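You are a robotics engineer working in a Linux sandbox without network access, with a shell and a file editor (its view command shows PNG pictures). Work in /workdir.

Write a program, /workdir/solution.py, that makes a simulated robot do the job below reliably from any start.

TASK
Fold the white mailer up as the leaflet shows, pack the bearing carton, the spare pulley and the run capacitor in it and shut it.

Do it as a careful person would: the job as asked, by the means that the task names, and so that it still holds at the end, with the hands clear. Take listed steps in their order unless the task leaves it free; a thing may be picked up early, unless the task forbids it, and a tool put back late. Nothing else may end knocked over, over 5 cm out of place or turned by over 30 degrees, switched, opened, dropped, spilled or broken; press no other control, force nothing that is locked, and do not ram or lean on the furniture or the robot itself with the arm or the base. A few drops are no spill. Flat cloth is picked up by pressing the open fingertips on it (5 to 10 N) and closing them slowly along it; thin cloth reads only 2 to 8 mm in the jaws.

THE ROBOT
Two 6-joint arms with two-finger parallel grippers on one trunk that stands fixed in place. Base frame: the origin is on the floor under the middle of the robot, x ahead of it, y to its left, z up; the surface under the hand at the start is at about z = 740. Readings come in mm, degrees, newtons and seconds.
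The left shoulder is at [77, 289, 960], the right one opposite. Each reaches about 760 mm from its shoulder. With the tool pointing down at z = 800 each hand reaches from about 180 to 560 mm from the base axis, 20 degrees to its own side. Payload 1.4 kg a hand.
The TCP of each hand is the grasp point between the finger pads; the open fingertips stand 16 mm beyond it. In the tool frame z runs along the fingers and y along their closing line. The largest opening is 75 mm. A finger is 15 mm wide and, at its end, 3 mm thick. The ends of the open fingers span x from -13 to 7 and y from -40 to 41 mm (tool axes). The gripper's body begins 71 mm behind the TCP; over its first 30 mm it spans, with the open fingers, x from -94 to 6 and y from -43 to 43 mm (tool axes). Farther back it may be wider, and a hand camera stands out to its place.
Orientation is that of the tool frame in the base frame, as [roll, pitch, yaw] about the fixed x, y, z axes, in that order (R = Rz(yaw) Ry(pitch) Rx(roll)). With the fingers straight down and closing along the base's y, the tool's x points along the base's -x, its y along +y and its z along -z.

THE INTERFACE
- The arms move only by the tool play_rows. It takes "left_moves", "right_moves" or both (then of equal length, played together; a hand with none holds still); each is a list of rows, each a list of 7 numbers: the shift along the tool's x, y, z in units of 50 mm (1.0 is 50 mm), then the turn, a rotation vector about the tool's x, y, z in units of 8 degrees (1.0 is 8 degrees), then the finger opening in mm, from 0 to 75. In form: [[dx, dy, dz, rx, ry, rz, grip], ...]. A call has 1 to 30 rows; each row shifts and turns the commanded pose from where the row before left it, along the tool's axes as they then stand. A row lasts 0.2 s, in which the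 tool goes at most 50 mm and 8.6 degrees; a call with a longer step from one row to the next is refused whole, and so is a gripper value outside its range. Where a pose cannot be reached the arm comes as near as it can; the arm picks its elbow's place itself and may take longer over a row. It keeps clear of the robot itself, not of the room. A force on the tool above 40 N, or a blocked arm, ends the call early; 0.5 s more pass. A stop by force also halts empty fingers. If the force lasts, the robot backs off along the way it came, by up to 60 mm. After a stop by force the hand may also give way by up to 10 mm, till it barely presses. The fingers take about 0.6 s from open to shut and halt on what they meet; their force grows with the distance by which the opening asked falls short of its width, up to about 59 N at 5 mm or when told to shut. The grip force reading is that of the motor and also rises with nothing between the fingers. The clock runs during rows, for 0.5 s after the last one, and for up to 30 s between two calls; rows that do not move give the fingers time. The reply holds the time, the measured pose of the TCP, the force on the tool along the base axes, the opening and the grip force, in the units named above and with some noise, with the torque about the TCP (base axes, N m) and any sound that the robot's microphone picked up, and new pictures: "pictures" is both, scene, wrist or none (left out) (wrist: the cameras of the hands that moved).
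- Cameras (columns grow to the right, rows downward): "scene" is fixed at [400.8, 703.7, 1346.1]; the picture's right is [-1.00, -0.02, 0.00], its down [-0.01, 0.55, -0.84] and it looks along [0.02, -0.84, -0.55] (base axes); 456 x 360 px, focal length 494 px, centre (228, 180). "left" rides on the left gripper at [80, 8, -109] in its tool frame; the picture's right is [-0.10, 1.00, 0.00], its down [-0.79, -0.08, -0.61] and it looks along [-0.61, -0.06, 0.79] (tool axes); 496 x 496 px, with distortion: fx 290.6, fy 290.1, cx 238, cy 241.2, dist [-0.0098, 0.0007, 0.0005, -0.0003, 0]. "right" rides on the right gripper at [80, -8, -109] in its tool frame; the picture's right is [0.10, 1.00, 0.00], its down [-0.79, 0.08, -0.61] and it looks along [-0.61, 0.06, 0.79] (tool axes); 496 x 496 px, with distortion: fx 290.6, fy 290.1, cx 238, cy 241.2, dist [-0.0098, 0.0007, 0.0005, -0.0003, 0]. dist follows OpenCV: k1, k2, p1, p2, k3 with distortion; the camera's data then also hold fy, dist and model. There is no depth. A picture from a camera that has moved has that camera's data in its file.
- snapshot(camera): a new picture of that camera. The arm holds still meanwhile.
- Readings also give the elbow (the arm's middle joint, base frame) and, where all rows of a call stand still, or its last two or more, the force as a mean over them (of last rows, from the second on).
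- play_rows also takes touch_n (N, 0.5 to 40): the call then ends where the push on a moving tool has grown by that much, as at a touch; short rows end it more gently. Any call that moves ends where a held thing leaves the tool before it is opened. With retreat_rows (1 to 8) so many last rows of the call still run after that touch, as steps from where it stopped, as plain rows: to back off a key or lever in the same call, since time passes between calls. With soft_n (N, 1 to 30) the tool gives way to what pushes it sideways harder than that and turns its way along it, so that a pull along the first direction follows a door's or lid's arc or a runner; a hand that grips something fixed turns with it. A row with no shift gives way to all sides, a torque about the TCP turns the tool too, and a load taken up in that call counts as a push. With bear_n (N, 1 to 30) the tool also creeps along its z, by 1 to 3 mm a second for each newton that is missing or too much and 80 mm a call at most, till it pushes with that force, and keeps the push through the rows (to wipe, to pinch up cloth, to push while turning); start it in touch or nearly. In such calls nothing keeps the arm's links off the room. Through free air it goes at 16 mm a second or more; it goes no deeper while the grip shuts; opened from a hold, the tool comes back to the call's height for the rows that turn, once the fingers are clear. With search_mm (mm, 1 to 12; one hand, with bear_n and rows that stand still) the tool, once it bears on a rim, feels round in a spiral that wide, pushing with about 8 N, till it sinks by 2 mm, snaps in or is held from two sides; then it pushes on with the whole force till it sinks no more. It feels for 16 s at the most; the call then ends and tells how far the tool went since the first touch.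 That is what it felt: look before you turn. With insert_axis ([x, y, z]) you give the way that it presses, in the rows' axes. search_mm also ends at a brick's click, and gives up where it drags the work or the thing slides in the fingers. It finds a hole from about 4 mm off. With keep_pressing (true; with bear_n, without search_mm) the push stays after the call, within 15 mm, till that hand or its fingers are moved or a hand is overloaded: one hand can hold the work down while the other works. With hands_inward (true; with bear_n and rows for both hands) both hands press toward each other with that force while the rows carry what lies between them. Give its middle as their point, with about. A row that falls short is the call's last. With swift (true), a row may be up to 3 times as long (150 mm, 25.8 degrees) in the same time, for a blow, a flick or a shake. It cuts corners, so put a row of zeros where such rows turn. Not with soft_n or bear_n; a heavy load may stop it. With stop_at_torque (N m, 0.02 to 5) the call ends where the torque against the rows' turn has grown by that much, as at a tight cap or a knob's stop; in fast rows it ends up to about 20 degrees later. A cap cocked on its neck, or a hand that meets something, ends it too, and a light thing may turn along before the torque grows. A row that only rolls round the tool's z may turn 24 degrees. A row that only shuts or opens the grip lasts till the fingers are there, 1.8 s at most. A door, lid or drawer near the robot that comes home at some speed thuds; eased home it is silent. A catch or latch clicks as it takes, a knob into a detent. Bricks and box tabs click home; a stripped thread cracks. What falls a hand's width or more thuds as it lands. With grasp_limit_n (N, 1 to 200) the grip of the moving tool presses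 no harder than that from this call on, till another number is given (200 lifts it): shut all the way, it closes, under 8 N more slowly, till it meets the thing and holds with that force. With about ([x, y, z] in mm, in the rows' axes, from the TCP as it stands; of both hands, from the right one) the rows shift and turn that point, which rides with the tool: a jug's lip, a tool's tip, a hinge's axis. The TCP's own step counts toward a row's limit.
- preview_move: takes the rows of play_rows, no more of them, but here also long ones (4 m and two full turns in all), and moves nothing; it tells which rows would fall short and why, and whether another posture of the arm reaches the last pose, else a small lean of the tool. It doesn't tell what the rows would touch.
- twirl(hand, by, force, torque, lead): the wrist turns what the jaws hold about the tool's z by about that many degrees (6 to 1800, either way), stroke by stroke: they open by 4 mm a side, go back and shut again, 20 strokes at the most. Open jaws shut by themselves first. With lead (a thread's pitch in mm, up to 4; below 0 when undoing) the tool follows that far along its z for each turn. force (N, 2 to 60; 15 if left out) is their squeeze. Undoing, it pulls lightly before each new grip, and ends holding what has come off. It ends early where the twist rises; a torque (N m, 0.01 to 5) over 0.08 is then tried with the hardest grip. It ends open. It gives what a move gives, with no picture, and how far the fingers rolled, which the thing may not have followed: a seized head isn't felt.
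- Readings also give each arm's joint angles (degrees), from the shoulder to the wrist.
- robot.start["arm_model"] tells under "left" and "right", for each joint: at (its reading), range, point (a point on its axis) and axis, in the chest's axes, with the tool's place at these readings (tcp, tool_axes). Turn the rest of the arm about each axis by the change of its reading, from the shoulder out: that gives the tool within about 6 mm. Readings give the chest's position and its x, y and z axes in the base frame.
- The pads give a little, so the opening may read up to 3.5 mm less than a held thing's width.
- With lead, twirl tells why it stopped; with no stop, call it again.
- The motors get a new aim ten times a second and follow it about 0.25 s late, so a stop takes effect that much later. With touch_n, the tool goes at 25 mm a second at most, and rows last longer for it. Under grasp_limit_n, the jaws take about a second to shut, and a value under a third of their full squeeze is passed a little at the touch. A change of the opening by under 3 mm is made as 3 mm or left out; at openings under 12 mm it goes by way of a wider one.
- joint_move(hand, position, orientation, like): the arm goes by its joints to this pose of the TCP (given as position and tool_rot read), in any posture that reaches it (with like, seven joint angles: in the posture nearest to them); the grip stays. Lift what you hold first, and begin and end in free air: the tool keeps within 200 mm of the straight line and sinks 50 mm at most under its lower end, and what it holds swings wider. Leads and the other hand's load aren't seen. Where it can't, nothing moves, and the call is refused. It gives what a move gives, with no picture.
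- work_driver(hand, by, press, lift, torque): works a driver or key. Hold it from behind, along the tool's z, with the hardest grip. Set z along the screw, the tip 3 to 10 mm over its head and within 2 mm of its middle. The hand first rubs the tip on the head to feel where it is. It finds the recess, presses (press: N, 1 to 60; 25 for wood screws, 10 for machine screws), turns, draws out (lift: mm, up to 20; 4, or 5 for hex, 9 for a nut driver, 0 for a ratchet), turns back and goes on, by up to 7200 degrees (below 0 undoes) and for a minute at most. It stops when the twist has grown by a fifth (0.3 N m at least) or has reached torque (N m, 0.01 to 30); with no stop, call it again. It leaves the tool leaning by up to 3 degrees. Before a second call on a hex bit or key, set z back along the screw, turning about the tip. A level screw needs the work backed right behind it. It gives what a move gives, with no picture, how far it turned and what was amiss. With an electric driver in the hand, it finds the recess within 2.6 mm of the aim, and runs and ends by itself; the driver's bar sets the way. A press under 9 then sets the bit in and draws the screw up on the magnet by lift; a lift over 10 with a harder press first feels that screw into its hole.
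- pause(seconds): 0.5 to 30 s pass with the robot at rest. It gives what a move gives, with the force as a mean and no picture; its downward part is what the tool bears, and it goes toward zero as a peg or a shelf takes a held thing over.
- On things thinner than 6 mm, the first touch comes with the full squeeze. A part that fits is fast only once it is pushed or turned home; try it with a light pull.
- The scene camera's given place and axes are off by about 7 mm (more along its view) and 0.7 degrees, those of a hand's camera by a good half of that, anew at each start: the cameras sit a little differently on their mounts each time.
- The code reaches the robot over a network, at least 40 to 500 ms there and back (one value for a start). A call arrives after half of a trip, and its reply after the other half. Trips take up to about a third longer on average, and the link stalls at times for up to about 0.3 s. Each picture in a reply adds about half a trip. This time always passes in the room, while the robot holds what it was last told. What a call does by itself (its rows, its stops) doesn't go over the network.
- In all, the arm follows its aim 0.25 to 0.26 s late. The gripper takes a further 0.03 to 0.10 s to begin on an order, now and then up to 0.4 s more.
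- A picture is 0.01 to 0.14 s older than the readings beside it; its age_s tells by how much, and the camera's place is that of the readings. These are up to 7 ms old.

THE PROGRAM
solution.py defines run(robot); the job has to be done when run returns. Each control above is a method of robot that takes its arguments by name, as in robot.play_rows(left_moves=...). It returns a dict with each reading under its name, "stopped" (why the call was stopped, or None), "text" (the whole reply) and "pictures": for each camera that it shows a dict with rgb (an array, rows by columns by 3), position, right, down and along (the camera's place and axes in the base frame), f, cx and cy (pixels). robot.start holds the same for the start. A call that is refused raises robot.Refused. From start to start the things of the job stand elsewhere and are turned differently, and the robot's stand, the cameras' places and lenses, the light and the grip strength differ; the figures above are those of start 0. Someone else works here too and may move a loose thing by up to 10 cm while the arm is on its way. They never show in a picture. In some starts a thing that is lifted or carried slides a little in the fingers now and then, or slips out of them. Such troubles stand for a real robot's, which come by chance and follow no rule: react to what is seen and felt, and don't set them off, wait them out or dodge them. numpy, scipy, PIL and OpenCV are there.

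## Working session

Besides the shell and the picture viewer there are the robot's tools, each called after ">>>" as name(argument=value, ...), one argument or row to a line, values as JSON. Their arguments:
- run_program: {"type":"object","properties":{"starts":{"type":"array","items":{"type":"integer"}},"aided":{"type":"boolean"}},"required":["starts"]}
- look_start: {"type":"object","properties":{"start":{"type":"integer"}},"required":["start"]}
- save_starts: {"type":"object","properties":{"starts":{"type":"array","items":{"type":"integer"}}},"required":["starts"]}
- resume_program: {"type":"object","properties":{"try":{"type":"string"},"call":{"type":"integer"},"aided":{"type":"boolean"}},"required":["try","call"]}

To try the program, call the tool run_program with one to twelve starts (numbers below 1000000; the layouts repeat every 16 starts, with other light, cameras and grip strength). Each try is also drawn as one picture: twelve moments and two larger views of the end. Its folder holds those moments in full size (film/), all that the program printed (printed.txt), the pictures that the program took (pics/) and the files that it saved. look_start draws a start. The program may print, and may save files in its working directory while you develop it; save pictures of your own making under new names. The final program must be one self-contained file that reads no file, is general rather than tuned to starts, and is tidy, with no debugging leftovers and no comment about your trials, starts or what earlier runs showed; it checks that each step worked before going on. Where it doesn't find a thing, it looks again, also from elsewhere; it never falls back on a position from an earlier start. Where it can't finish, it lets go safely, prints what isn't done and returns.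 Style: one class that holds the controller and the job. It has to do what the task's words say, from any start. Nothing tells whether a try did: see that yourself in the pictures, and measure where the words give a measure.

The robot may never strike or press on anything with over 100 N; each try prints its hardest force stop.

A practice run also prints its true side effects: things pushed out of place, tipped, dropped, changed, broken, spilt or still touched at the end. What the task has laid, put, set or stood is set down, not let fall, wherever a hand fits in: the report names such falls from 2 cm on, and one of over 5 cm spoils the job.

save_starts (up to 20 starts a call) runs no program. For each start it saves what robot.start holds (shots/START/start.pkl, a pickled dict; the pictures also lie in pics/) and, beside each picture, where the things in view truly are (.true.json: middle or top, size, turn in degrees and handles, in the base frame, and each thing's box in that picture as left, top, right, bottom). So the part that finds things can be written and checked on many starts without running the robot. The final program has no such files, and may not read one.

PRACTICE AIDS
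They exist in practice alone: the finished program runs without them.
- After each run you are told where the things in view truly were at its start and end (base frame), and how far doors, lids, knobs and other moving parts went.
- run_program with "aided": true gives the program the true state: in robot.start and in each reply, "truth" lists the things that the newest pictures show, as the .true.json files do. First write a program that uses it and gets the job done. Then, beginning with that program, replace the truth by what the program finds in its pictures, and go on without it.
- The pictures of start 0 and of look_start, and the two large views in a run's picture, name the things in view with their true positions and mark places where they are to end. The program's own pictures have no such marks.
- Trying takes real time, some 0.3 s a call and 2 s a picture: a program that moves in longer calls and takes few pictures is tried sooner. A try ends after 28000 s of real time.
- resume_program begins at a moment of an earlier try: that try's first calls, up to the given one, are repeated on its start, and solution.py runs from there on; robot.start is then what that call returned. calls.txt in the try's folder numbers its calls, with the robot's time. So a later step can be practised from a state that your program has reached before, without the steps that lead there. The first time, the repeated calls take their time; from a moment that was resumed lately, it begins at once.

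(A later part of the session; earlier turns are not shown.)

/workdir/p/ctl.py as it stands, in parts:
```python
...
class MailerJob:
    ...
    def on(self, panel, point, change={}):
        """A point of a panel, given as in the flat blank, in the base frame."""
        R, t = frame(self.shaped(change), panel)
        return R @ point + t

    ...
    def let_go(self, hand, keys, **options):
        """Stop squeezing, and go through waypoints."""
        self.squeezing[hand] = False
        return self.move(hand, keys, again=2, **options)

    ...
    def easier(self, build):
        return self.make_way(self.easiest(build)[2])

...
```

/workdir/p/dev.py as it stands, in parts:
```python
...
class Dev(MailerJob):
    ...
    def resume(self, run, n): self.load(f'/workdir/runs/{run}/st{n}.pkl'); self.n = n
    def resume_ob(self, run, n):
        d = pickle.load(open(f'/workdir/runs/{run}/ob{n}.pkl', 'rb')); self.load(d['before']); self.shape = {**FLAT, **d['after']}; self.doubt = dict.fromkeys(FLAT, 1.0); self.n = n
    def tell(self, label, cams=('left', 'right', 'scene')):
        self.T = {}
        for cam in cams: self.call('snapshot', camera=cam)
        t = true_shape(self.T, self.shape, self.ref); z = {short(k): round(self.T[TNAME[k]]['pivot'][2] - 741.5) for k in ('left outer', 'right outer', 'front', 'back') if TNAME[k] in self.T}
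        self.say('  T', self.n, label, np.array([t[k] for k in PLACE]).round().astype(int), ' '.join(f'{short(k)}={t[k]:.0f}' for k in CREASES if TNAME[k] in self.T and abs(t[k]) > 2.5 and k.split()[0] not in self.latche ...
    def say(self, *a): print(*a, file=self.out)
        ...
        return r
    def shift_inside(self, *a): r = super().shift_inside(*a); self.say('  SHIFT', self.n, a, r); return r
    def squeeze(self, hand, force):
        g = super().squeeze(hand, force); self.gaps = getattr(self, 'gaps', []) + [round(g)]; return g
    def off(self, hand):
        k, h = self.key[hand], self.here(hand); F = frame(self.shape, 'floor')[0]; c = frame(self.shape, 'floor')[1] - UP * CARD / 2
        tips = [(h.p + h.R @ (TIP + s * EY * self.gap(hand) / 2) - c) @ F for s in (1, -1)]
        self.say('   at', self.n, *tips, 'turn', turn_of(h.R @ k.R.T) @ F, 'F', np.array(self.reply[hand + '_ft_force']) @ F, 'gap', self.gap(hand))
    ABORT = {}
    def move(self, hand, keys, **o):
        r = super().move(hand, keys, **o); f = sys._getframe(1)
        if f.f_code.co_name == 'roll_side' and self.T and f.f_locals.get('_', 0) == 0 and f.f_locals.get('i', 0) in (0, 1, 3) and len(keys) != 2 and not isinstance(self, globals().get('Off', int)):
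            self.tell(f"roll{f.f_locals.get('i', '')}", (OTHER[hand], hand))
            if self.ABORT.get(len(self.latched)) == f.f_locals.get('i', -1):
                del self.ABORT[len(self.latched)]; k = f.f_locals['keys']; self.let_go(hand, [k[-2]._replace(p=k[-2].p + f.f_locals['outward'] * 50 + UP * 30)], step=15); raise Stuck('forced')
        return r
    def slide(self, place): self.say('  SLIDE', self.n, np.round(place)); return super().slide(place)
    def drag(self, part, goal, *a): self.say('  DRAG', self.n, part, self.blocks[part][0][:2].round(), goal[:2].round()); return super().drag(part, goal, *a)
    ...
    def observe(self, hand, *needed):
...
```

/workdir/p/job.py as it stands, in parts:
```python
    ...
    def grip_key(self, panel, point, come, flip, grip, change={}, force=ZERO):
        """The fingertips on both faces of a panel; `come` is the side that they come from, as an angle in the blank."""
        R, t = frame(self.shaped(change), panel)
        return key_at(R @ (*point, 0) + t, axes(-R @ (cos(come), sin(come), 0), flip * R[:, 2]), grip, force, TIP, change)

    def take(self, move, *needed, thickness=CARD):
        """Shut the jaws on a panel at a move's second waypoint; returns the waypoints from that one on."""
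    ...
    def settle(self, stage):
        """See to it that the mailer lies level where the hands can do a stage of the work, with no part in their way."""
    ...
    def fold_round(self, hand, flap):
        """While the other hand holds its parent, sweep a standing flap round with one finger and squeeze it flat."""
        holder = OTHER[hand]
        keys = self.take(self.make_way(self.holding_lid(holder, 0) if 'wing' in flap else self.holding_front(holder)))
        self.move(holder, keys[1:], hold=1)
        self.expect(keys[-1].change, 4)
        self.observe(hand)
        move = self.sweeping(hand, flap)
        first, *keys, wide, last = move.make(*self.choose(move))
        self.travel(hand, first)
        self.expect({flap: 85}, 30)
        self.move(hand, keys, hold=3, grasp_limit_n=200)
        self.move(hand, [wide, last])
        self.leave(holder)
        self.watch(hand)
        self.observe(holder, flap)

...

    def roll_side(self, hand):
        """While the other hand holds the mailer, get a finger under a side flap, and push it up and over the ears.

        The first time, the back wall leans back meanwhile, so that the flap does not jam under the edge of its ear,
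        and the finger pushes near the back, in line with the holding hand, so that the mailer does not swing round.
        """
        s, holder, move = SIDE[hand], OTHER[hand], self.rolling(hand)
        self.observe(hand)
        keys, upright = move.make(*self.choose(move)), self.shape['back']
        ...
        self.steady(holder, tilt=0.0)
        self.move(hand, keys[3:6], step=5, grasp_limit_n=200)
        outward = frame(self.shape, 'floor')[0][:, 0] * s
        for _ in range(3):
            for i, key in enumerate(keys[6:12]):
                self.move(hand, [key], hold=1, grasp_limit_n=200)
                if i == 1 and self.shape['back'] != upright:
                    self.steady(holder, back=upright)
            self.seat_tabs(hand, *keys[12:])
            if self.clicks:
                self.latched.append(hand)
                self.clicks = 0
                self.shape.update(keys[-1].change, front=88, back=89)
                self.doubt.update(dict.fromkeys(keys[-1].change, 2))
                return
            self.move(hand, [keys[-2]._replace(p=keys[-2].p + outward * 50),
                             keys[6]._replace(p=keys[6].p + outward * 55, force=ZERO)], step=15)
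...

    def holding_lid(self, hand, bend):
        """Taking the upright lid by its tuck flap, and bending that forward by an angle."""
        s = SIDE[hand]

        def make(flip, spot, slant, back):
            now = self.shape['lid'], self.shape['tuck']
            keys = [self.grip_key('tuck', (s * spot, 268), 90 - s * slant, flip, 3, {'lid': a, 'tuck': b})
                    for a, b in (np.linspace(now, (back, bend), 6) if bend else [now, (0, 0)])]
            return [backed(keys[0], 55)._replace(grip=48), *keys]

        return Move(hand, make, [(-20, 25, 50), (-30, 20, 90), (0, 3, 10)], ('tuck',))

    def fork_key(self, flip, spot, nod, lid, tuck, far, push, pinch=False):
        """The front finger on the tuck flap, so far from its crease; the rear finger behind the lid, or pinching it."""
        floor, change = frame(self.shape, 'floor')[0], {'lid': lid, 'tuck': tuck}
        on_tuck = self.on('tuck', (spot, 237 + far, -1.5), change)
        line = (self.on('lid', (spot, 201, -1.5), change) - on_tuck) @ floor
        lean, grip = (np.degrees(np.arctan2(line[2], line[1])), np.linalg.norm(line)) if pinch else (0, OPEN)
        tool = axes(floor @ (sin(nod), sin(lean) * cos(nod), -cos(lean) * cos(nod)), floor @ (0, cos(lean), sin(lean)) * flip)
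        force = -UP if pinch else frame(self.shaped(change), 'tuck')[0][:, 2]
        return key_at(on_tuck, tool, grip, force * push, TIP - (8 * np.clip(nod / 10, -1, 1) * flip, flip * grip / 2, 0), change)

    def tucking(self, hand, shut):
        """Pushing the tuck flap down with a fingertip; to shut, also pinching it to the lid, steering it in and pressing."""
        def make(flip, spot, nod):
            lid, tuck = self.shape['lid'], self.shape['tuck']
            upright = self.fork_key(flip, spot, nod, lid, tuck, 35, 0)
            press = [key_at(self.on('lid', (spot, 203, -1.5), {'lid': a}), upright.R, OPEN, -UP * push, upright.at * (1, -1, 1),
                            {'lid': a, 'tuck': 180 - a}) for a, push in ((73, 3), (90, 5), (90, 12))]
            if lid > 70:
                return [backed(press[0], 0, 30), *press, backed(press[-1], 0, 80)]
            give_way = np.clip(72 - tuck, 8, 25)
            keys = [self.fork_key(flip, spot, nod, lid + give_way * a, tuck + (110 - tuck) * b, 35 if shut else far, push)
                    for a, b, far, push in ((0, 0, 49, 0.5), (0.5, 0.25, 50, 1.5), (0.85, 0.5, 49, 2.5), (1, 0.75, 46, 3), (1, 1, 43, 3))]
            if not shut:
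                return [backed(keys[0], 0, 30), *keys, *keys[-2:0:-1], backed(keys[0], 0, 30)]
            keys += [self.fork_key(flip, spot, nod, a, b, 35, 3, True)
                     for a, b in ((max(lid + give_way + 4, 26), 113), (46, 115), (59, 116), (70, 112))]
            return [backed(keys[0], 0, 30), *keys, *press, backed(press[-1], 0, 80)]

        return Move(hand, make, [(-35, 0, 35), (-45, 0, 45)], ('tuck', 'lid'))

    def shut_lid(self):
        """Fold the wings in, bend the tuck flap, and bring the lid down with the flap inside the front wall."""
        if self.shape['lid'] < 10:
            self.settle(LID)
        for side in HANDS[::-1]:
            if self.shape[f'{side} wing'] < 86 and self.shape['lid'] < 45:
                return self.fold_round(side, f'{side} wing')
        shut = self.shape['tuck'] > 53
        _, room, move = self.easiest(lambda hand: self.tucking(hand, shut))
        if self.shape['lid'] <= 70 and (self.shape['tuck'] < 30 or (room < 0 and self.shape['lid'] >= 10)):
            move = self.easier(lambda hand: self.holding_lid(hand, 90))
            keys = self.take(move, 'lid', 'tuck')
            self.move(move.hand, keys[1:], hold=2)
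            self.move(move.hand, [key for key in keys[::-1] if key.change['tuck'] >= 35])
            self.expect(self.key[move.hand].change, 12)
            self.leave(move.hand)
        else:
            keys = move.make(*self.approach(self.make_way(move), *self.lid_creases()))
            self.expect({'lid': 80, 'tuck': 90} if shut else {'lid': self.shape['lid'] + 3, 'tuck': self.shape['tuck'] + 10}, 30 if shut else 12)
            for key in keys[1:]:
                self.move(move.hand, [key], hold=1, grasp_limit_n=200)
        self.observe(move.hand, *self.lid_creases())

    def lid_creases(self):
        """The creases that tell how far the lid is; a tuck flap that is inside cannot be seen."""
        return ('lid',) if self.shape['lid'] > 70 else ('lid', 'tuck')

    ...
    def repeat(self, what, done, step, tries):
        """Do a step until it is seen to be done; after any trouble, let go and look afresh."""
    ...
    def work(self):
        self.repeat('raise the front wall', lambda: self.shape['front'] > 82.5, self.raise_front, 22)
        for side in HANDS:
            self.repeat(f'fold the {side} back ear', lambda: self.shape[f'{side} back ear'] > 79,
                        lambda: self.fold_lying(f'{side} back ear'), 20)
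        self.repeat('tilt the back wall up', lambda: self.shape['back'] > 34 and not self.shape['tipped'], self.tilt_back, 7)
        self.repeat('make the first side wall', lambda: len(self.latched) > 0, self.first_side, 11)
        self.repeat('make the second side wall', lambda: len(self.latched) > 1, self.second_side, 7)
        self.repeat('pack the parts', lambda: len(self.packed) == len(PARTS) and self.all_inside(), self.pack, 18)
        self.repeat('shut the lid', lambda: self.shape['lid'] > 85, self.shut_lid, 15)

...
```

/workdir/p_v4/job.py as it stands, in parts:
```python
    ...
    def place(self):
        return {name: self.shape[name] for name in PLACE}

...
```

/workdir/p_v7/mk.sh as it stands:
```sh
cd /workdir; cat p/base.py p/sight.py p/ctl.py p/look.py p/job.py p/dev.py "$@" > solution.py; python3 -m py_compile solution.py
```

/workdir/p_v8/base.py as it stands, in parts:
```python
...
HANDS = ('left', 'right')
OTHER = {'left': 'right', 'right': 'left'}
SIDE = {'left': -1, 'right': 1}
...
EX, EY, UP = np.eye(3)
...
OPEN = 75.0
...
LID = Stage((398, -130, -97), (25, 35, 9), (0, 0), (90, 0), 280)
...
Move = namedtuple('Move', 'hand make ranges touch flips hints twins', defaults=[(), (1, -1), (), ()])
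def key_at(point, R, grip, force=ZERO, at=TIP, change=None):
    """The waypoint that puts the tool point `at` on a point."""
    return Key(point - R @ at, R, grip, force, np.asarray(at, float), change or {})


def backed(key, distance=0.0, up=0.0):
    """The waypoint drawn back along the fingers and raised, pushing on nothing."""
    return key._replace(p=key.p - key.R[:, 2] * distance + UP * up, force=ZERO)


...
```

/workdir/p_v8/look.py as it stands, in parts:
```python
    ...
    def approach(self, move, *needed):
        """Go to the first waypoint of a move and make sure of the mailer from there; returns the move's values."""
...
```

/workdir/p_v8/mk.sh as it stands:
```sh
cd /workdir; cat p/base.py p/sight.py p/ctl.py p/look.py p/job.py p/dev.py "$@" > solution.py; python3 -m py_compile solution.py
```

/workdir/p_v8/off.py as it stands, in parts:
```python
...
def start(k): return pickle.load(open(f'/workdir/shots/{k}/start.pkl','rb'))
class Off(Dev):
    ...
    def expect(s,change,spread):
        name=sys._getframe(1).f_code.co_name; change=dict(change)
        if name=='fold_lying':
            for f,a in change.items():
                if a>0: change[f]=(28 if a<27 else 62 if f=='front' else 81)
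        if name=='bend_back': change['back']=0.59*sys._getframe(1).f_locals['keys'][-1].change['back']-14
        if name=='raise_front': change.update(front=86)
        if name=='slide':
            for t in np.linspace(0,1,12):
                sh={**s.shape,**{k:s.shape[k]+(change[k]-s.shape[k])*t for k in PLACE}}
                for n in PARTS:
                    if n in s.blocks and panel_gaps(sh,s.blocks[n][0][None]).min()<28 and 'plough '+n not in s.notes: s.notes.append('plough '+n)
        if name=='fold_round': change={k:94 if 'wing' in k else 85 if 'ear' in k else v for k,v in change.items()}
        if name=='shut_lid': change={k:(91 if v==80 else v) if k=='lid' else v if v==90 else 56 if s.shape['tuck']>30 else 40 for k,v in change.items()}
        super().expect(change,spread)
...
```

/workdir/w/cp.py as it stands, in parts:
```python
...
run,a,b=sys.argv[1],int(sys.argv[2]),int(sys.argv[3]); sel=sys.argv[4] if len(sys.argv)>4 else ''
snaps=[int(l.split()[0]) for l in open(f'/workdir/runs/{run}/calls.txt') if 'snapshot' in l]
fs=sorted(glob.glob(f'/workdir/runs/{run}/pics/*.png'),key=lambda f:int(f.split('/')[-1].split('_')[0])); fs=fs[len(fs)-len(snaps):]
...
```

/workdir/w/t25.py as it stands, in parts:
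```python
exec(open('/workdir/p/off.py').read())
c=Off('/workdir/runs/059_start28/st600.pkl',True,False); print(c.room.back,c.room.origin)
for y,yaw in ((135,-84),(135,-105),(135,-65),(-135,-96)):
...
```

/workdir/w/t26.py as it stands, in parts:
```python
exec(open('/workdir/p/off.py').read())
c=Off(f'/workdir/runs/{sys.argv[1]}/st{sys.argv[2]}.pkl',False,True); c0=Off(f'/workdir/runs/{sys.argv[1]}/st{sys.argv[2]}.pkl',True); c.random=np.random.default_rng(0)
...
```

```bash
cd /workdir && python3 - <<'E'
s=open('p/job.py').read()
a=s.index("    def holding_lid(self, hand, bend):"); b=s.index("    def fork_key(")
s=s[:a]+'''    def holding_lid(self, hand):
        """Taking the open lid by its tuck flap, and standing both upright."""
        s = SIDE[hand]

        def make(flip, spot, slant):
            keys = [self.grip_key('tuck', (s * spot, 268), 90 - s * slant, flip, 3, change) for change in ({}, {'lid': 0, 'tuck': 0})]
            return [backed(keys[0], 55)._replace(grip=48), *keys]

        return Move(hand, make, [(-20, 25, 50), (-30, 20, 90)], ('tuck',))

    def bending_tuck(self, hand):
        """Taking the tuck flap from the side, and rolling it forward while the lid stands up."""
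        s = SIDE[hand]

        def make(flip, spot, slant, far, back, bend):
            way = [*np.linspace((self.shape['lid'], self.shape['tuck']), (back, bend), 7), (0, 0.75 * bend), (2, 0.5 * bend)]
            keys = [self.grip_key('tuck', (s * spot, 237 + far), 90 - s * slant, flip, 3, {'lid': a, 'tuck': b}) for a, b in way]
            return [backed(keys[0], 85)._replace(grip=40), *keys, backed(keys[-1], 85)._replace(grip=40)]

        bends = (118 if self.shape['lid'] < 15 else 50, 125, 128)
        return Move(hand, make, [(-20, 10, 50), (-30, 85, 90), (22, 29, 34), (-12, -8, 0), bends], ('tuck',))

'''+s[b:]
s=s.replace("self.holding_lid(holder, 0)","self.holding_lid(holder)")
a=s.index("    def tucking(self, hand, shut):"); b=s.index("    def lid_creases(")
s=s[:a]+'''    def tucking(self, hand):
        """Pushing the tuck flap down with a fingertip, pinching it to the lid, steering it in and pressing the lid home."""
        def make(flip, spot, nod):
            lid, tuck = self.shape['lid'], self.shape['tuck']
            upright = self.fork_key(flip, spot, nod, lid, tuck, 0)
            press = [key_at(self.on('lid', (spot, 203, -1.5), {'lid': a}), upright.R, OPEN, -UP * push, upright.at * (1, -1, 1),
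                            {'lid': a, 'tuck': 180 - a}) for a, push in ((73, 3), (90, 5), (90, 12))]
            if lid > 70:
                return [backed(press[0], 0, 30), *press, backed(press[-1], 0, 80)]
            keys = [self.fork_key(flip, spot, nod, lid + 14 * a, tuck + (110 - tuck) * b, push)
                    for a, b, push in ((0, 0, 0.5), (0.5, 0.25, 1.5), (0.85, 0.5, 2.5), (1, 0.75, 3), (1, 1, 3))]
            keys += [self.fork_key(flip, spot, nod, a, b, 3, True) for a, b in ((lid + 18, 113), (46, 115), (59, 116), (70, 112))]
            return [backed(keys[0], 0, 30), *keys, *press, backed(press[-1], 0, 80)]

        return Move(hand, make, [(-35, 0, 35), (-45, 0, 45)], ('tuck', 'lid'))

    def bend_tuck(self):
        move = self.easier(self.bending_tuck)
        keys = self.take(move, 'lid', 'tuck')
        self.move(move.hand, keys[1:7], hold=2)
        self.move(move.hand, keys[7:-1], again=1)
        self.let_go(move.hand, [keys[-2]._replace(grip=40)] * 2 + keys[-1:], step=15)
        self.expect({**keys[-1].change, **self.place()}, 12)
        self.observe(move.hand, 'lid', 'tuck')

    def shut_lid(self):
        """Fold the wings in, bend the tuck flap, and bring the lid down with the flap inside the front wall.

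        The lid starts from upright; else the push on the flap would slide the mailer away.
        """
        lid = self.shape['lid']
        if lid < 15:
            self.settle(LID)
        for side in HANDS[::-1]:
            if self.shape[f'{side} wing'] < 86 and lid < 15:
                return self.fold_round(side, f'{side} wing')
        if lid <= 70 and (lid >= 15 or self.shape['tuck'] < 52):
            return self.bend_tuck()
        move = self.easier(self.tucking)
        keys = move.make(*self.approach(move, *self.lid_creases()))
        self.expect({'lid': 80, 'tuck': 90}, 30)
        for key in keys[1:]:
            self.move(move.hand, [key], hold=1, grasp_limit_n=200)
        self.observe(move.hand, *self.lid_creases())

'''+s[b:]
s=s.replace("def fork_key(self, flip, spot, nod, lid, tuck, far, push, pinch=False):","def fork_key(self, flip, spot, nod, lid, tuck, push, pinch=False):")
s=s.replace('''"""The front finger on the tuck flap, so far from its crease; the rear finger behind the lid, or pinching it."""''','''"""The front finger on the tuck flap; the rear finger behind the lid, or pinching it."""''')
s=s.replace("(spot, 237 + far, -1.5), change)","(spot, 272, -1.5), change)")
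open('p/job.py','w').write(s)
s=open('p/off.py').read()
s=s.replace("        if name=='shut_lid': change={k:(91 if v==80 else v) if k=='lid' else v if v==90 else 56 if s.shape['tuck']>30 else 40 for k,v in change.items()}","        if name=='shut_lid': change['lid']=91\n        if name=='bend_tuck': change['tuck']=0.59*(2*change['tuck']-10)-8.3")
open('p/off.py','w').write(s)
s=open('p/dev.py').read()
s=s.replace("""        if f.f_code.co_name == 'roll_side' and""","""        if f.f_code.co_name in self.VERBOSE: self.tell(f'{f.f_code.co_name}:{f.f_lineno}', (OTHER[hand], hand)); self.off(hand)
        elif f.f_code.co_name == 'roll_side' and""").replace("    ABORT = {}\n","    ABORT = {}; VERBOSE = ()\n")
open('p/dev.py','w').write(s)
E
cat > p/x1.py <<'E'
RES = {}
def exp(c):
    t = c.robot.start['time_s']
    for run, n, what in JOBS:
        line = [l for l in open(f'/workdir/runs/{run}/calls.txt') if l.split()[0] == str(n)][0]
        if abs(float(line.split()[1]) - t) < 1.5: break
    else: raise Exception(f'no job for {t}')
    c.say('JOB', run, n, what)
    if what == 'lid':
        c.resume(run, n); c.VERBOSE = ('bend_tuck', 'shut_lid'); c.repeat('shut the lid', lambda: c.shape['lid'] > 85, c.shut_lid, 4)
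    if what == 'roll':
        c.resume_ob(run, n); c.VERBOSE = ('roll_side', 'seat_tabs'); c.roll_side('right')
JOBS = [('060_start45', 459, 'lid'), ('060_start39', 581, 'lid'), ('060_start52', 341, 'roll'), ('060_start45', 515, 'lid'), ('059_start28', 547, 'lid')]
E
sh p/mk.sh p/x1.py; python3 w/t26.py 060_start45 459; python3 w/t26.py 060_start45 515;  python3 w/t26.py 060_start39 695
```

```text
== 460 shut the lid (0s)
  plan l bending_tuck [39.9  7.8] -1 [  6.5  87.9  28.9  -6.9 123.9]
== 472 shut the lid (3s)
  plan r tucking [16.   6.6] -1 [  1.3 -18.4]
[]
== 516 shut the lid (0s)
  plan l bending_tuck [3898.5  -15.5] -1 [ -2.9  90.   22.  -12.   50. ]
     [-33.  55.  45. -88. -60.  98.] room -16 {'lw/b-20': 3}
     [-45.  57.  33. -88. -49.  98.] room -5 {'tuck/b7': 2}
     [-43.  51.  33. -88. -50.  87.] room 0 {'tuck/b7': 2}
     [-42.  47.  30. -81. -51.  77.] room 7 {'tuck/b7': 2}
     [-40.  45.  26. -75. -53.  66.] room 13 {'tuck/b7': 2}
     [-38.  45.  21. -69. -55.  56.] room 19 {'tuck/b7': 2}
     [-36.  46.  14. -63. -57.  45.] room 25 {'tuck/b7': 2}
     [-34.  49.   5. -58. -59.  35.] room 29 {'tuck/b7': 2}
     [-35.  46.  12. -61. -58.  34.] room 27 {'tuck/b7': 2}
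     [-35.  46.  10. -60. -58.  24.] room 28 {'tuck/b7': 2}
TROUBLE shut the lid no room bending_tuck
== 520 shut the lid (7s)
  plan l bending_tuck [3898.9  -15.5] -1 [ -3.   90.   22.  -11.7  50. ]
     [-33.  55.  45. -88. -60.  98.] room -16 {'lw/b-20': 3}
     [-45.  57.  33. -88. -49.  98.] room -5 {'tuck/b7': 2}
     [-43.  51.  33. -88. -50.  88.] room 0 {'tuck/b7': 2}
     [-42.  47.  30. -81. -51.  77.] room 7 {'tuck/b7': 2}
     [-40.  45.  26. -75. -53.  67.] room 13 {'tuck/b7': 2}
     [-38.  45.  21. -69. -55.  56.] room 19 {'tuck/b7': 2}
     [-36.  46.  14. -64. -57.  45.] room 24 {'tuck/b7': 2}
     [-34.  49.   6. -58. -59.  35.] room 29 {'tuck/b7': 2}
     [-35.  46.  12. -61. -58.  34.] room 27 {'tuck/b7': 2}
     [-35.  46.  10. -60. -58.  24.] room 28 {'tuck/b7': 2}
TROUBLE shut the lid no room bending_tuck
== 524 shut the lid (14s)
  plan l bending_tuck [3898.4  -15.5] -1 [ -3.  90.  22. -12.  50.]
     [-33.  55.  45. -88. -60.  98.] room -16 {'lw/b-20': 3}
     [-45.  57.  33. -88. -49.  98.] room -5 {'tuck/b7': 2}
     [-43.  51.  33. -88. -50.  87.] room 0 {'tuck/b7': 2}
     [-42.  47.  30. -81. -51.  77.] room 7 {'tuck/b7': 2}
     [-40.  45.  26. -75. -53.  66.] room 13 {'tuck/b7': 2}
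     [-38.  45.  21. -69. -55.  56.] room 19 {'tuck/b7': 2}
     [-36.  46.  14. -63. -57.  45.] room 25 {'tuck/b7': 2}
     [-34.  49.   5. -58. -59.  35.] room 29 {'tuck/b7': 2}
     [-35.  46.  12. -61. -58.  34.] room 27 {'tuck/b7': 2}
     [-35.  46.  10. -60. -58.  24.] room 28 {'tuck/b7': 2}
TROUBLE shut the lid no room bending_tuck
== 528 shut the lid (20s)
  plan l bending_tuck [3899.   -15.5] -1 [ -2.9  90.   22.  -12.   50. ]
     [-33.  55.  45. -88. -60.  98.] room -16 {'lw/b-20': 3}
     [-45.  57.  33. -88. -49.  98.] room -5 {'tuck/b7': 2}
     [-43.  51.  33. -88. -50.  87.] room 0 {'tuck/b7': 2}
     [-42.  47.  30. -81. -51.  77.] room 7 {'tuck/b7': 2}
     [-40.  45.  26. -75. -53.  66.] room 13 {'tuck/b7': 2}
     [-38.  45.  21. -69. -55.  56.] room 19 {'tuck/b7': 2}
     [-36.  46.  14. -63. -57.  45.] room 25 {'tuck/b7': 2}
     [-34.  49.   5. -58. -59.  35.] room 29 {'tuck/b7': 2}
     [-35.  46.  12. -61. -58.  34.] room 27 {'tuck/b7': 2}
     [-35.  46.  10. -60. -58.  24.] room 28 {'tuck/b7': 2}
TROUBLE shut the lid no room bending_tuck
== 532 shut the lid (28s)
  plan l bending_tuck [3899.3  -15.5] -1 [ -2.9  90.   22.  -11.8  50. ]
     [-33.  55.  45. -88. -60.  98.] room -16 {'lw/b-20': 3}
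     [-45.  57.  33. -88. -49.  98.] room -5 {'tuck/b7': 2}
     [-43.  51.  33. -88. -50.  88.] room 0 {'tuck/b7': 2}
     [-42.  47.  30. -81. -51.  77.] room 7 {'tuck/b7': 2}
     [-40.  45.  26. -75. -53.  66.] room 13 {'tuck/b7': 2}
     [-38.  45.  21. -69. -55.  56.] room 19 {'tuck/b7': 2}
     [-36.  46.  14. -64. -57.  45.] room 24 {'tuck/b7': 2}
     [-34.  49.   6. -58. -59.  35.] room 29 {'tuck/b7': 2}
     [-35.  46.  12. -61. -58.  34.] room 27 {'tuck/b7': 2}
     [-35.  46.  10. -60. -58.  24.] room 28 {'tuck/b7': 2}
TROUBLE shut the lid no room bending_tuck
== 536 shut the lid (35s)
  plan l bending_tuck [3898.3  -15.5] -1 [ -2.9  90.   22.  -12.   50. ]
     [-33.  55.  45. -88. -60.  98.] room -16 {'lw/b-20': 3}
     [-45.  57.  33. -88. -49.  98.] room -5 {'tuck/b7': 2}
     [-43.  51.  33. -88. -50.  87.] room 0 {'tuck/b7': 2}
     [-42.  47.  30. -81. -51.  77.] room 7 {'tuck/b7': 2}
     [-40.  45.  26. -75. -53.  66.] room 13 {'tuck/b7': 2}
     [-38.  45.  21. -69. -55.  56.] room 19 {'tuck/b7': 2}
     [-36.  46.  14. -63. -57.  45.] room 25 {'tuck/b7': 2}
     [-34.  49.   5. -58. -59.  35.] room 29 {'tuck/b7': 2}
     [-35.  46.  12. -61. -58.  34.] room 27 {'tuck/b7': 2}
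     [-35.  46.  10. -60. -58.  24.] room 28 {'tuck/b7': 2}
TROUBLE shut the lid no room bending_tuck
== 540 shut the lid (42s)
  plan l bending_tuck [3898.5  -15.5] -1 [ -3.  90.  22. -12.  50.]
     [-33.  55.  45. -88. -60.  98.] room -16 {'lw/b-20': 3}
     [-45.  57.  33. -88. -49.  98.] room -5 {'tuck/b7': 2}
     [-43.  51.  33. -88. -50.  87.] room 0 {'tuck/b7': 2}
     [-42.  47.  30. -81. -51.  77.] room 7 {'tuck/b7': 2}
     [-40.  45.  26. -75. -53.  66.] room 13 {'tuck/b7': 2}
     [-38.  45.  21. -69. -55.  56.] room 19 {'tuck/b7': 2}
     [-36.  46.  14. -63. -57.  45.] room 25 {'tuck/b7': 2}
     [-34.  49.   5. -58. -59.  35.] room 29 {'tuck/b7': 2}
     [-35.  46.  12. -61. -58.  34.] room 27 {'tuck/b7': 2}
     [-35.  46.  10. -60. -58.  24.] room 28 {'tuck/b7': 2}
TROUBLE shut the lid no room bending_tuck
== 544 shut the lid (49s)
  plan l bending_tuck [3899.3  -15.5] -1 [ -3.   90.   22.  -11.6  50. ]
     [-33.  55.  45. -88. -60.  98.] room -16 {'lw/b-20': 3}
     [-45.  57.  33. -88. -49.  98.] room -5 {'tuck/b7': 2}
     [-43.  51.  33. -88. -50.  88.] room 0 {'tuck/b7': 2}
     [-42.  47.  30. -81. -51.  77.] room 7 {'tuck/b7': 2}
     [-40.  45.  26. -75. -53.  67.] room 13 {'tuck/b7': 2}
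     [-38.  45.  21. -69. -55.  56.] room 19 {'tuck/b7': 2}
     [-36.  46.  14. -64. -57.  46.] room 24 {'tuck/b7': 2}
     [-34.  49.   6. -59. -59.  35.] room 29 {'tuck/b7': 2}
     [-35.  46.  12. -61. -58.  34.] room 27 {'tuck/b7': 2}
     [-35.  46.  10. -60. -58.  24.] room 28 {'tuck/b7': 2}
TROUBLE shut the lid no room bending_tuck
== 548 shut the lid (56s)
  plan l bending_tuck [3898.3  -15.5] -1 [ -3.  90.  22. -12.  50.]
     [-33.  55.  45. -88. -60.  98.] room -16 {'lw/b-20': 3}
     [-45.  57.  33. -88. -49.  98.] room -5 {'tuck/b7': 2}
     [-43.  51.  33. -88. -50.  87.] room 0 {'tuck/b7': 2}
     [-42.  47.  30. -81. -51.  77.] room 7 {'tuck/b7': 2}
     [-40.  45.  26. -75. -53.  66.] room 13 {'tuck/b7': 2}
     [-38.  45.  21. -69. -55.  56.] room 19 {'tuck/b7': 2}
     [-36.  46.  14. -63. -57.  45.] room 25 {'tuck/b7': 2}
     [-34.  49.   5. -58. -59.  35.] room 29 {'tuck/b7': 2}
     [-35.  46.  12. -61. -58.  34.] room 27 {'tuck/b7': 2}
     [-35.  46.  10. -60. -58.  24.] room 28 {'tuck/b7': 2}
TROUBLE shut the lid no room bending_tuck
== 552 shut the lid (63s)
  plan l bending_tuck [3898.3  -15.5] -1 [ -3.  90.  22. -12.  50.]
     [-33.  55.  45. -88. -60.  98.] room -16 {'lw/b-20': 3}
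     [-45.  57.  33. -88. -49.  98.] room -5 {'tuck/b7': 2}
     [-43.  51.  33. -88. -50.  87.] room 0 {'tuck/b7': 2}
     [-42.  47.  30. -81. -51.  77.] room 7 {'tuck/b7': 2}
     [-40.  45.  26. -75. -53.  66.] room 13 {'tuck/b7': 2}
     [-38.  45.  21. -69. -55.  56.] room 19 {'tuck/b7': 2}
     [-36.  46.  14. -63. -57.  45.] room 25 {'tuck/b7': 2}
     [-34.  49.   5. -58. -59.  35.] room 29 {'tuck/b7': 2}
     [-35.  46.  12. -61. -58.  34.] room 27 {'tuck/b7': 2}
     [-35.  46.  10. -60. -58.  24.] room 28 {'tuck/b7': 2}
TROUBLE shut the lid no room bending_tuck
== 556 shut the lid (70s)
  plan l bending_tuck [3898.3  -15.5] -1 [ -3.  90.  22. -12.  50.]
     [-33.  55.  45. -88. -60.  98.] room -16 {'lw/b-20': 3}
     [-45.  57.  33. -88. -49.  98.] room -5 {'tuck/b7': 2}
     [-43.  51.  33. -88. -50.  87.] room 0 {'tuck/b7': 2}
     [-42.  47.  30. -81. -51.  77.] room 7 {'tuck/b7': 2}
     [-40.  45.  26. -75. -53.  66.] room 13 {'tuck/b7': 2}
     [-38.  45.  21. -69. -55.  56.] room 19 {'tuck/b7': 2}
     [-36.  46.  14. -63. -57.  45.] room 25 {'tuck/b7': 2}
     [-34.  49.   5. -58. -59.  35.] room 29 {'tuck/b7': 2}
     [-35.  46.  12. -61. -58.  34.] room 27 {'tuck/b7': 2}
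     [-35.  46.  10. -60. -58.  24.] room 28 {'tuck/b7': 2}
TROUBLE shut the lid no room bending_tuck
== 560 shut the lid (77s)
  plan l bending_tuck [3900.1  -15.5] -1 [ -3.1  90.   22.  -11.6  51.3]
     [-33.  55.  45. -88. -60.  98.] room -16 {'lw/b-20': 3}
     [-45.  57.  33. -88. -49.  98.] room -5 {'tuck/b7': 2}
     [-43.  51.  33. -88. -50.  88.] room 0 {'tuck/b7': 2}
     [-42.  48.  30. -82. -51.  78.] room 6 {'tuck/b7': 2}
     [-40.  45.  26. -75. -53.  67.] room 13 {'tuck/b7': 2}
     [-38.  45.  21. -69. -55.  57.] room 19 {'tuck/b7': 2}
     [-36.  46.  14. -64. -57.  47.] room 24 {'tuck/b7': 2}
     [-34.  49.   6. -59. -59.  36.] room 29 {'tuck/b7': 2}
     [-36.  46.  12. -62. -58.  35.] room 26 {'tuck/b7': 2}
     [-35.  46.  11. -60. -58.  24.] room 28 {'tuck/b7': 2}
TROUBLE shut the lid no room bending_tuck
== 564 shut the lid (83s)
  plan l bending_tuck [3898.9  -15.5] -1 [ -2.9  90.   22.  -12.   51.2]
     [-33.  55.  45. -88. -60.  98.] room -16 {'lw/b-20': 3}
     [-45.  57.  33. -88. -49.  98.] room -5 {'tuck/b7': 2}
     [-43.  51.  33. -88. -50.  88.] room 0 {'tuck/b7': 2}
     [-42.  47.  30. -81. -51.  77.] room 7 {'tuck/b7': 2}
     [-40.  45.  26. -75. -53.  67.] room 13 {'tuck/b7': 2}
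     [-38.  45.  21. -69. -55.  57.] room 19 {'tuck/b7': 2}
     [-36.  46.  14. -64. -57.  46.] room 24 {'tuck/b7': 2}
     [-34.  49.   6. -59. -59.  36.] room 29 {'tuck/b7': 2}
     [-36.  46.  12. -62. -58.  35.] room 26 {'tuck/b7': 2}
     [-35.  46.  11. -60. -58.  24.] room 28 {'tuck/b7': 2}
TROUBLE shut the lid no room bending_tuck
== 568 shut the lid (91s)
  plan l bending_tuck [3900.   -15.5] -1 [ -2.8  90.   22.  -12.   50. ]
     [-33.  55.  45. -88. -60.  98.] room -16 {'lw/b-20': 3}
     [-45.  57.  33. -88. -49.  98.] room -5 {'tuck/b7': 2}
     [-43.  51.  33. -88. -50.  87.] room 0 {'tuck/b7': 2}
     [-42.  47.  30. -81. -51.  77.] room 7 {'tuck/b7': 2}
     [-40.  45.  26. -75. -53.  66.] room 13 {'tuck/b7': 2}
     [-38.  45.  21. -69. -55.  56.] room 19 {'tuck/b7': 2}
     [-36.  46.  14. -63. -57.  45.] room 25 {'tuck/b7': 2}
     [-34.  49.   5. -58. -59.  35.] room 29 {'tuck/b7': 2}
     [-35.  46.  12. -61. -58.  34.] room 27 {'tuck/b7': 2}
     [-35.  46.  10. -60. -58.  24.] room 28 {'tuck/b7': 2}
TROUBLE shut the lid no room bending_tuck
== 572 shut the lid (97s)
  plan l bending_tuck [3898.3  -15.5] -1 [ -2.9  90.   22.  -12.   50. ]
     [-33.  55.  45. -88. -60.  98.] room -16 {'lw/b-20': 3}
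     [-45.  57.  33. -88. -49.  98.] room -5 {'tuck/b7': 2}
     [-43.  51.  33. -88. -50.  87.] room 0 {'tuck/b7': 2}
     [-42.  47.  30. -81. -51.  77.] room 7 {'tuck/b7': 2}
     [-40.  45.  26. -75. -53.  66.] room 13 {'tuck/b7': 2}
     [-38.  45.  21. -69. -55.  56.] room 19 {'tuck/b7': 2}
     [-36.  46.  14. -63. -57.  45.] room 25 {'tuck/b7': 2}
     [-34.  49.   5. -58. -59.  35.] room 29 {'tuck/b7': 2}
     [-35.  46.  12. -61. -58.  34.] room 27 {'tuck/b7': 2}
     [-35.  46.  10. -60. -58.  24.] room 28 {'tuck/b7': 2}
TROUBLE shut the lid no room bending_tuck
STUCK could not shut the lid: no room bending_tuck
['TROUBLE shut the lid: no room bending_tuck', 'TROUBLE shut the lid: no room bending_tuck', 'TROUBLE shut the lid: no room bending_tuck', 'TROUBLE shut the lid: no room bending_tuck', 'TROUBLE shut the lid: no room bending_tuck', 'TROUBLE shut the lid: no room bending_tuck', 'TROUBLE shut the lid: no room bending_tuck', 'TROUBLE shut the lid: no room bending_tuck', 'TROUBLE shut the lid: no room bending_tuck', 'TROUBLE shut the lid: no room bending_tuck', 'TROUBLE shut the lid: no room bending_tuck', 'TROUBLE shut the lid: no room bending_tuck', 'TROUBLE shut the lid: no room bending_tuck', 'TROUBLE shut the lid: no room bending_tuck', 'TROUBLE shut the lid: no room bending_tuck']
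== 697 shut the lid (0s)
  plan l bending_tuck [23.7  4.4] -1 [ 6.7 90.  28.4 -6.6 70.8]
== 710 shut the lid (3s)
  SLIDE 710 [ 396. -135.  -96.]
  plan l sliding [88.6  5.9] 1 [-31.8 -45. ]
  plan l bending_tuck [47.3  6.2] -1 [  5.6  87.2  31.4 -10.7 121.8]
== 733 shut the lid (7s)
  plan r tucking [75.   2.4] -1 [35.  -5.5]
['slide[396,-135,-96]']
```

```bash
cd /workdir && python3 - <<'E'
s=open('p/job.py').read()
s=s.replace("return [backed(keys[0], 85)._replace(grip=40), *keys, backed(keys[-1], 85)._replace(grip=40)]","return [backed(keys[0], 92 - spot)._replace(grip=40), *keys, backed(keys[-1], 92 - spot)._replace(grip=40)]")
s=s.replace("""        if lid < 15:
            self.settle(LID)""","""        if lid <= 70:
            self.settle(LID)""")
open('p/job.py','w').write(s)
E
sh p/mk.sh p/x1.py
```

```text
(no output)
```

>>> resume_program(
  try="060_start45",
  call=459,
  aided=true,
)

```text
start 45: the program ran to its end; ended at 1509 s after 137 calls; force stops 0; side effects: none; picture: runs/061_start45/film.png
truly, at the start (base frame, mm): white mailer middle [397.0, -221.0, 741.0], turned -166.0 degrees; bearing carton middle [508.0, 82.0, 749.0], turned 50.0 degrees; white mailer inside top [398.0, -225.0, 743.0], turned -166.0 degrees; spare pulley middle [631.0, 51.0, 749.0], turned 122.0 degrees; run capacitor middle [579.0, 144.0, 750.0], turned -42.0 degrees; white mailer right outer wall middle [275.0, -250.0, 741.0], turned to -0.0 degrees (shut 90.0, open 0.0); white mailer right front ear middle [263.0, -161.0, 741.0], turned to -0.0 degrees (shut 90.0, open 0.0); white mailer front wall middle [376.0, -133.0, 741.0], turned to 0.0 degrees (shut 90.0, open 0.0); white mailer right wall top middle [241.0, -258.0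, 741.0], turned to 0.0 degrees (shut 90.0, open 0.0); white mailer right back ear middle [305.0, -335.0, 741.0], turned to 0.0 degrees (shut 90.0, open 0.0); white mailer back wall middle [418.0, -309.0, 741.0], turned to -0.0 degrees (shut 90.0, open 0.0); white mailer right inner wall middle [208.0, -266.0, 741.0], turned to 0.0 degrees (shut 90.0, open 0.0); white mailer left outer wall middle [518.0, -191.0, 741.0], turned to -0.0 degrees (shut 90.0, open 0.0); white mailer left front ear middle [489.0, -107.0, 741.0], turned to -0.0 degrees (shut 90.0, open 0.0); white mailer right lid wing middle [337.0, -421.0, 741.0], turned to 0.0 degrees (shut 90.0, open 0.0); white mailer lid middle [439.0, -395.0, 741.0], turned to -0.0 degrees (shut 90.0, open 0.0)
truly, at the end (base frame, mm): white mailer middle [496.0, -148.0, 741.0], turned -95.0 degrees; bearing carton middle [476.0, -104.0, 752.0], turned 88.0 degrees; white mailer inside top [500.0, -148.0, 743.0], turned -95.0 degrees; spare pulley middle [505.0, -164.0, 752.0], turned 29.0 degrees; run capacitor middle [462.0, -177.0, 753.0], turned -85.0 degrees; white mailer tuck flap middle [504.0, -149.0, 934.0], turned to 36.2 degrees (shut 90.0, open 0.0); white mailer front wall middle [437.0, -143.0, 773.0], turned to 90.0 degrees (shut 90.0, open 0.0); white mailer right lid wing middle [510.0, -231.0, 855.0], turned to 91.0 degrees (shut 90.0, open 0.0); white mailer right wall top middle [488.0, -238.0, 804.0], turned to 92.5 degrees (shut 90.0, open 0.0); white mailer left lid wing middle [524.0, -67.0, 855.0], turned to 88.3 degrees (shut 90.0, open 0.0); white mailer left wall top middle [503.0, -58.0, 805.0], turned to 89.6 degrees (shut 90.0, open 0.0); white mailer lid middle [540.0, -152.0,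 860.0], turned to 13.1 degrees (shut 90.0, open 0.0); white mailer right outer wall middle [488.0, -241.0, 773.0], turned to 89.6 degrees (shut 90.0, open 0.0); white mailer right inner wall middle [489.0, -234.0, 773.0], turned to 86.9 degrees (shut 90.0, open 0.0); white mailer left inner wall middle [503.0, -62.0, 774.0], turned to 89.7 degrees (shut 90.0, open 0.0); white mailer left outer wall middle [504.0, -55.0, 773.0], turned to 89.6 degrees (shut 90.0, open 0.0)
truly, parts that move: white mailer right outer wall turns from 90 (shut) to 0 (open) degrees: -0 at the start, -0 to 90.4 on the way, 89.6 at the end; white mailer right front ear turns from 90 (shut) to 0 (open) degrees: -0 at the start, -25.5 to 163.9 on the way, 89.5 at the end; white mailer front wall turns from 90 (shut) to 0 (open) degrees: 0 at the start, 0 to 148.6 on the way, 90 at the end; white mailer right wall top turns from 90 (shut) to 0 (open) degrees: 0 at the start, -0.1 to 98.5 on the way, 92.5 at the end; white mailer right back ear turns from 90 (shut) to 0 (open) degrees: 0 at the start, 0 to 156.8 on the way, 89.5 at the end; white mailer back wall turns from 90 (shut) to 0 (open) degrees: -0 at the start, -0.2 to 91.2 on the way, 91 at the end; white mailer right inner wall turns from 90 (shut) to 0 (open) degrees: 0 at the start, -0.1 to 108.4 on the way, 86.9 at the end; white mailer left outer wall turns from 90 (shut) to 0 (open) degrees: -0 at the start, -0 to 91.2 on the way, 89.6 at the end
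```

>>> resume_program(
  try="060_start52",
  call=341,
  aided=true,
)

```text
start 52: the program ran to its end; ended at 943 s after 63 calls; force stops 0; side effects: sk box left back ear is still touched; picture: runs/062_start52/film.png
truly, at the start (base frame, mm): white mailer middle [317.0, 68.0, 741.0], turned -61.0 degrees; bearing carton middle [414.0, 365.0, 749.0], turned -73.0 degrees; white mailer inside top [320.0, 70.0, 743.0], turned -61.0 degrees; spare pulley middle [397.0, 460.0, 749.0], turned -124.0 degrees; run capacitor middle [531.0, 350.0, 750.0], turned 167.0 degrees; white mailer front wall middle [238.0, 23.0, 741.0], turned to 0.0 degrees (shut 90.0, open 0.0); white mailer right front ear middle [296.0, -77.0, 741.0], turned to -0.0 degrees (shut 90.0, open 0.0); white mailer right outer wall middle [378.0, -41.0, 741.0], turned to -0.0 degrees (shut 90.0, open 0.0); white mailer left front ear middle [182.0, 125.0, 741.0], turned to -0.0 degrees (shut 90.0, open 0.0); white mailer left outer wall middle [255.0, 176.0, 741.0], turned to -0.0 degrees (shut 90.0, open 0.0); white mailer back wall middle [396.0, 112.0, 741.0], turned to -0.0 degrees (shut 90.0, open 0.0); white mailer left inner wall middle [221.0, 237.0, 741.0], turned to 0.0 degrees (shut 90.0, open 0.0); white mailer right wall top middle [395.0, -72.0, 741.0], turned to 0.0 degrees (shut 90.0, open 0.0); white mailer left wall top middle [238.0, 207.0, 741.0], turned to 0.0 degrees (shut 90.0, open 0.0); white mailer right back ear middle [452.0, 10.0, 741.0], turned to 0.0 degrees (shut 90.0, open 0.0); white mailer left back ear middle [337.0, 213.0, 741.0], turned to 0.0 degrees (shut 90.0, open 0.0)
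truly, at the end (base frame, mm): white mailer middle [378.0, 203.0, 741.0], turned -73.0 degrees; white mailer inside top [382.0, 204.0, 743.0], turned -73.0 degrees; spare pulley middle [417.0, 521.0, 749.0], turned -119.0 degrees; run capacitor middle [490.0, 478.0, 750.0], turned -177.0 degrees; white mailer left back ear middle [384.0, 303.0, 773.0], turned to 80.1 degrees (shut 90.0, open 0.0); white mailer right wall top middle [404.0, 116.0, 804.0], turned to 92.7 degrees (shut 90.0, open 0.0); white mailer left outer wall middle [343.0, 323.0, 742.0], turned to 0.6 degrees (shut 90.0, open 0.0); white mailer left front ear middle [320.0, 279.0, 773.0], turned to 90.5 degrees (shut 90.0, open 0.0); white mailer right inner wall middle [403.0, 120.0, 773.0], turned to 86.6 degrees (shut 90.0, open 0.0); white mailer right outer wall middle [405.0, 113.0, 773.0], turned to 89.6 degrees (shut 90.0, open 0.0); white mailer right front ear middle [372.0, 107.0, 773.0], turned to 89.5 degrees (shut 90.0, open 0.0); white mailer left wall top middle [333.0, 356.0, 742.0], turned to -0.0 degrees (shut 90.0, open 0.0); white mailer right lid wing middle [470.0, 120.0, 863.0], turned to 0.4 degrees (shut 90.0, open 0.0); white mailer left lid wing middle [410.0, 322.0, 863.0], turned to -0.0 degrees (shut 90.0, open 0.0); white mailer front wall middle [321.0, 186.0, 773.0], turned to 88.0 degrees (shut 90.0, open 0.0); white mailer back wall middle [436.0, 220.0, 773.0], turned to 88.0 degrees (shut 90.0, open 0.0)
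truly, parts that move: white mailer front wall turns from 90 (shut) to 0 (open) degrees: 0 at the start, 0 to 148.1 on the way, 88 at the end; white mailer right front ear turns from 90 (shut) to 0 (open) degrees: -0 at the start, -23 to 152.3 on the way, 89.5 at the end; white mailer right outer wall turns from 90 (shut) to 0 (open) degrees: -0 at the start, -1.1 to 91.6 on the way, 89.6 at the end; white mailer left front ear turns from 90 (shut) to 0 (open) degrees: -0 at the start, -23 to 169 on the way, 90.5 at the end; white mailer left outer wall turns from 90 (shut) to 0 (open) degrees: -0 at the start, -0 to 7.2 on the way, 0.6 at the end; white mailer back wall turns from 90 (shut) to 0 (open) degrees: -0 at the start, -0.2 to 88.7 on the way, 88 at the end; white mailer left inner wall turns from 90 (shut) to 0 (open) degrees: 0 at the start, 0 to 0 on the way, -0 at the end; white mailer right wall top turns from 90 (shut) to 0 (open) degrees: 0 at the start, -0.1 to 92.7 on the way, 92.7 at the end
```

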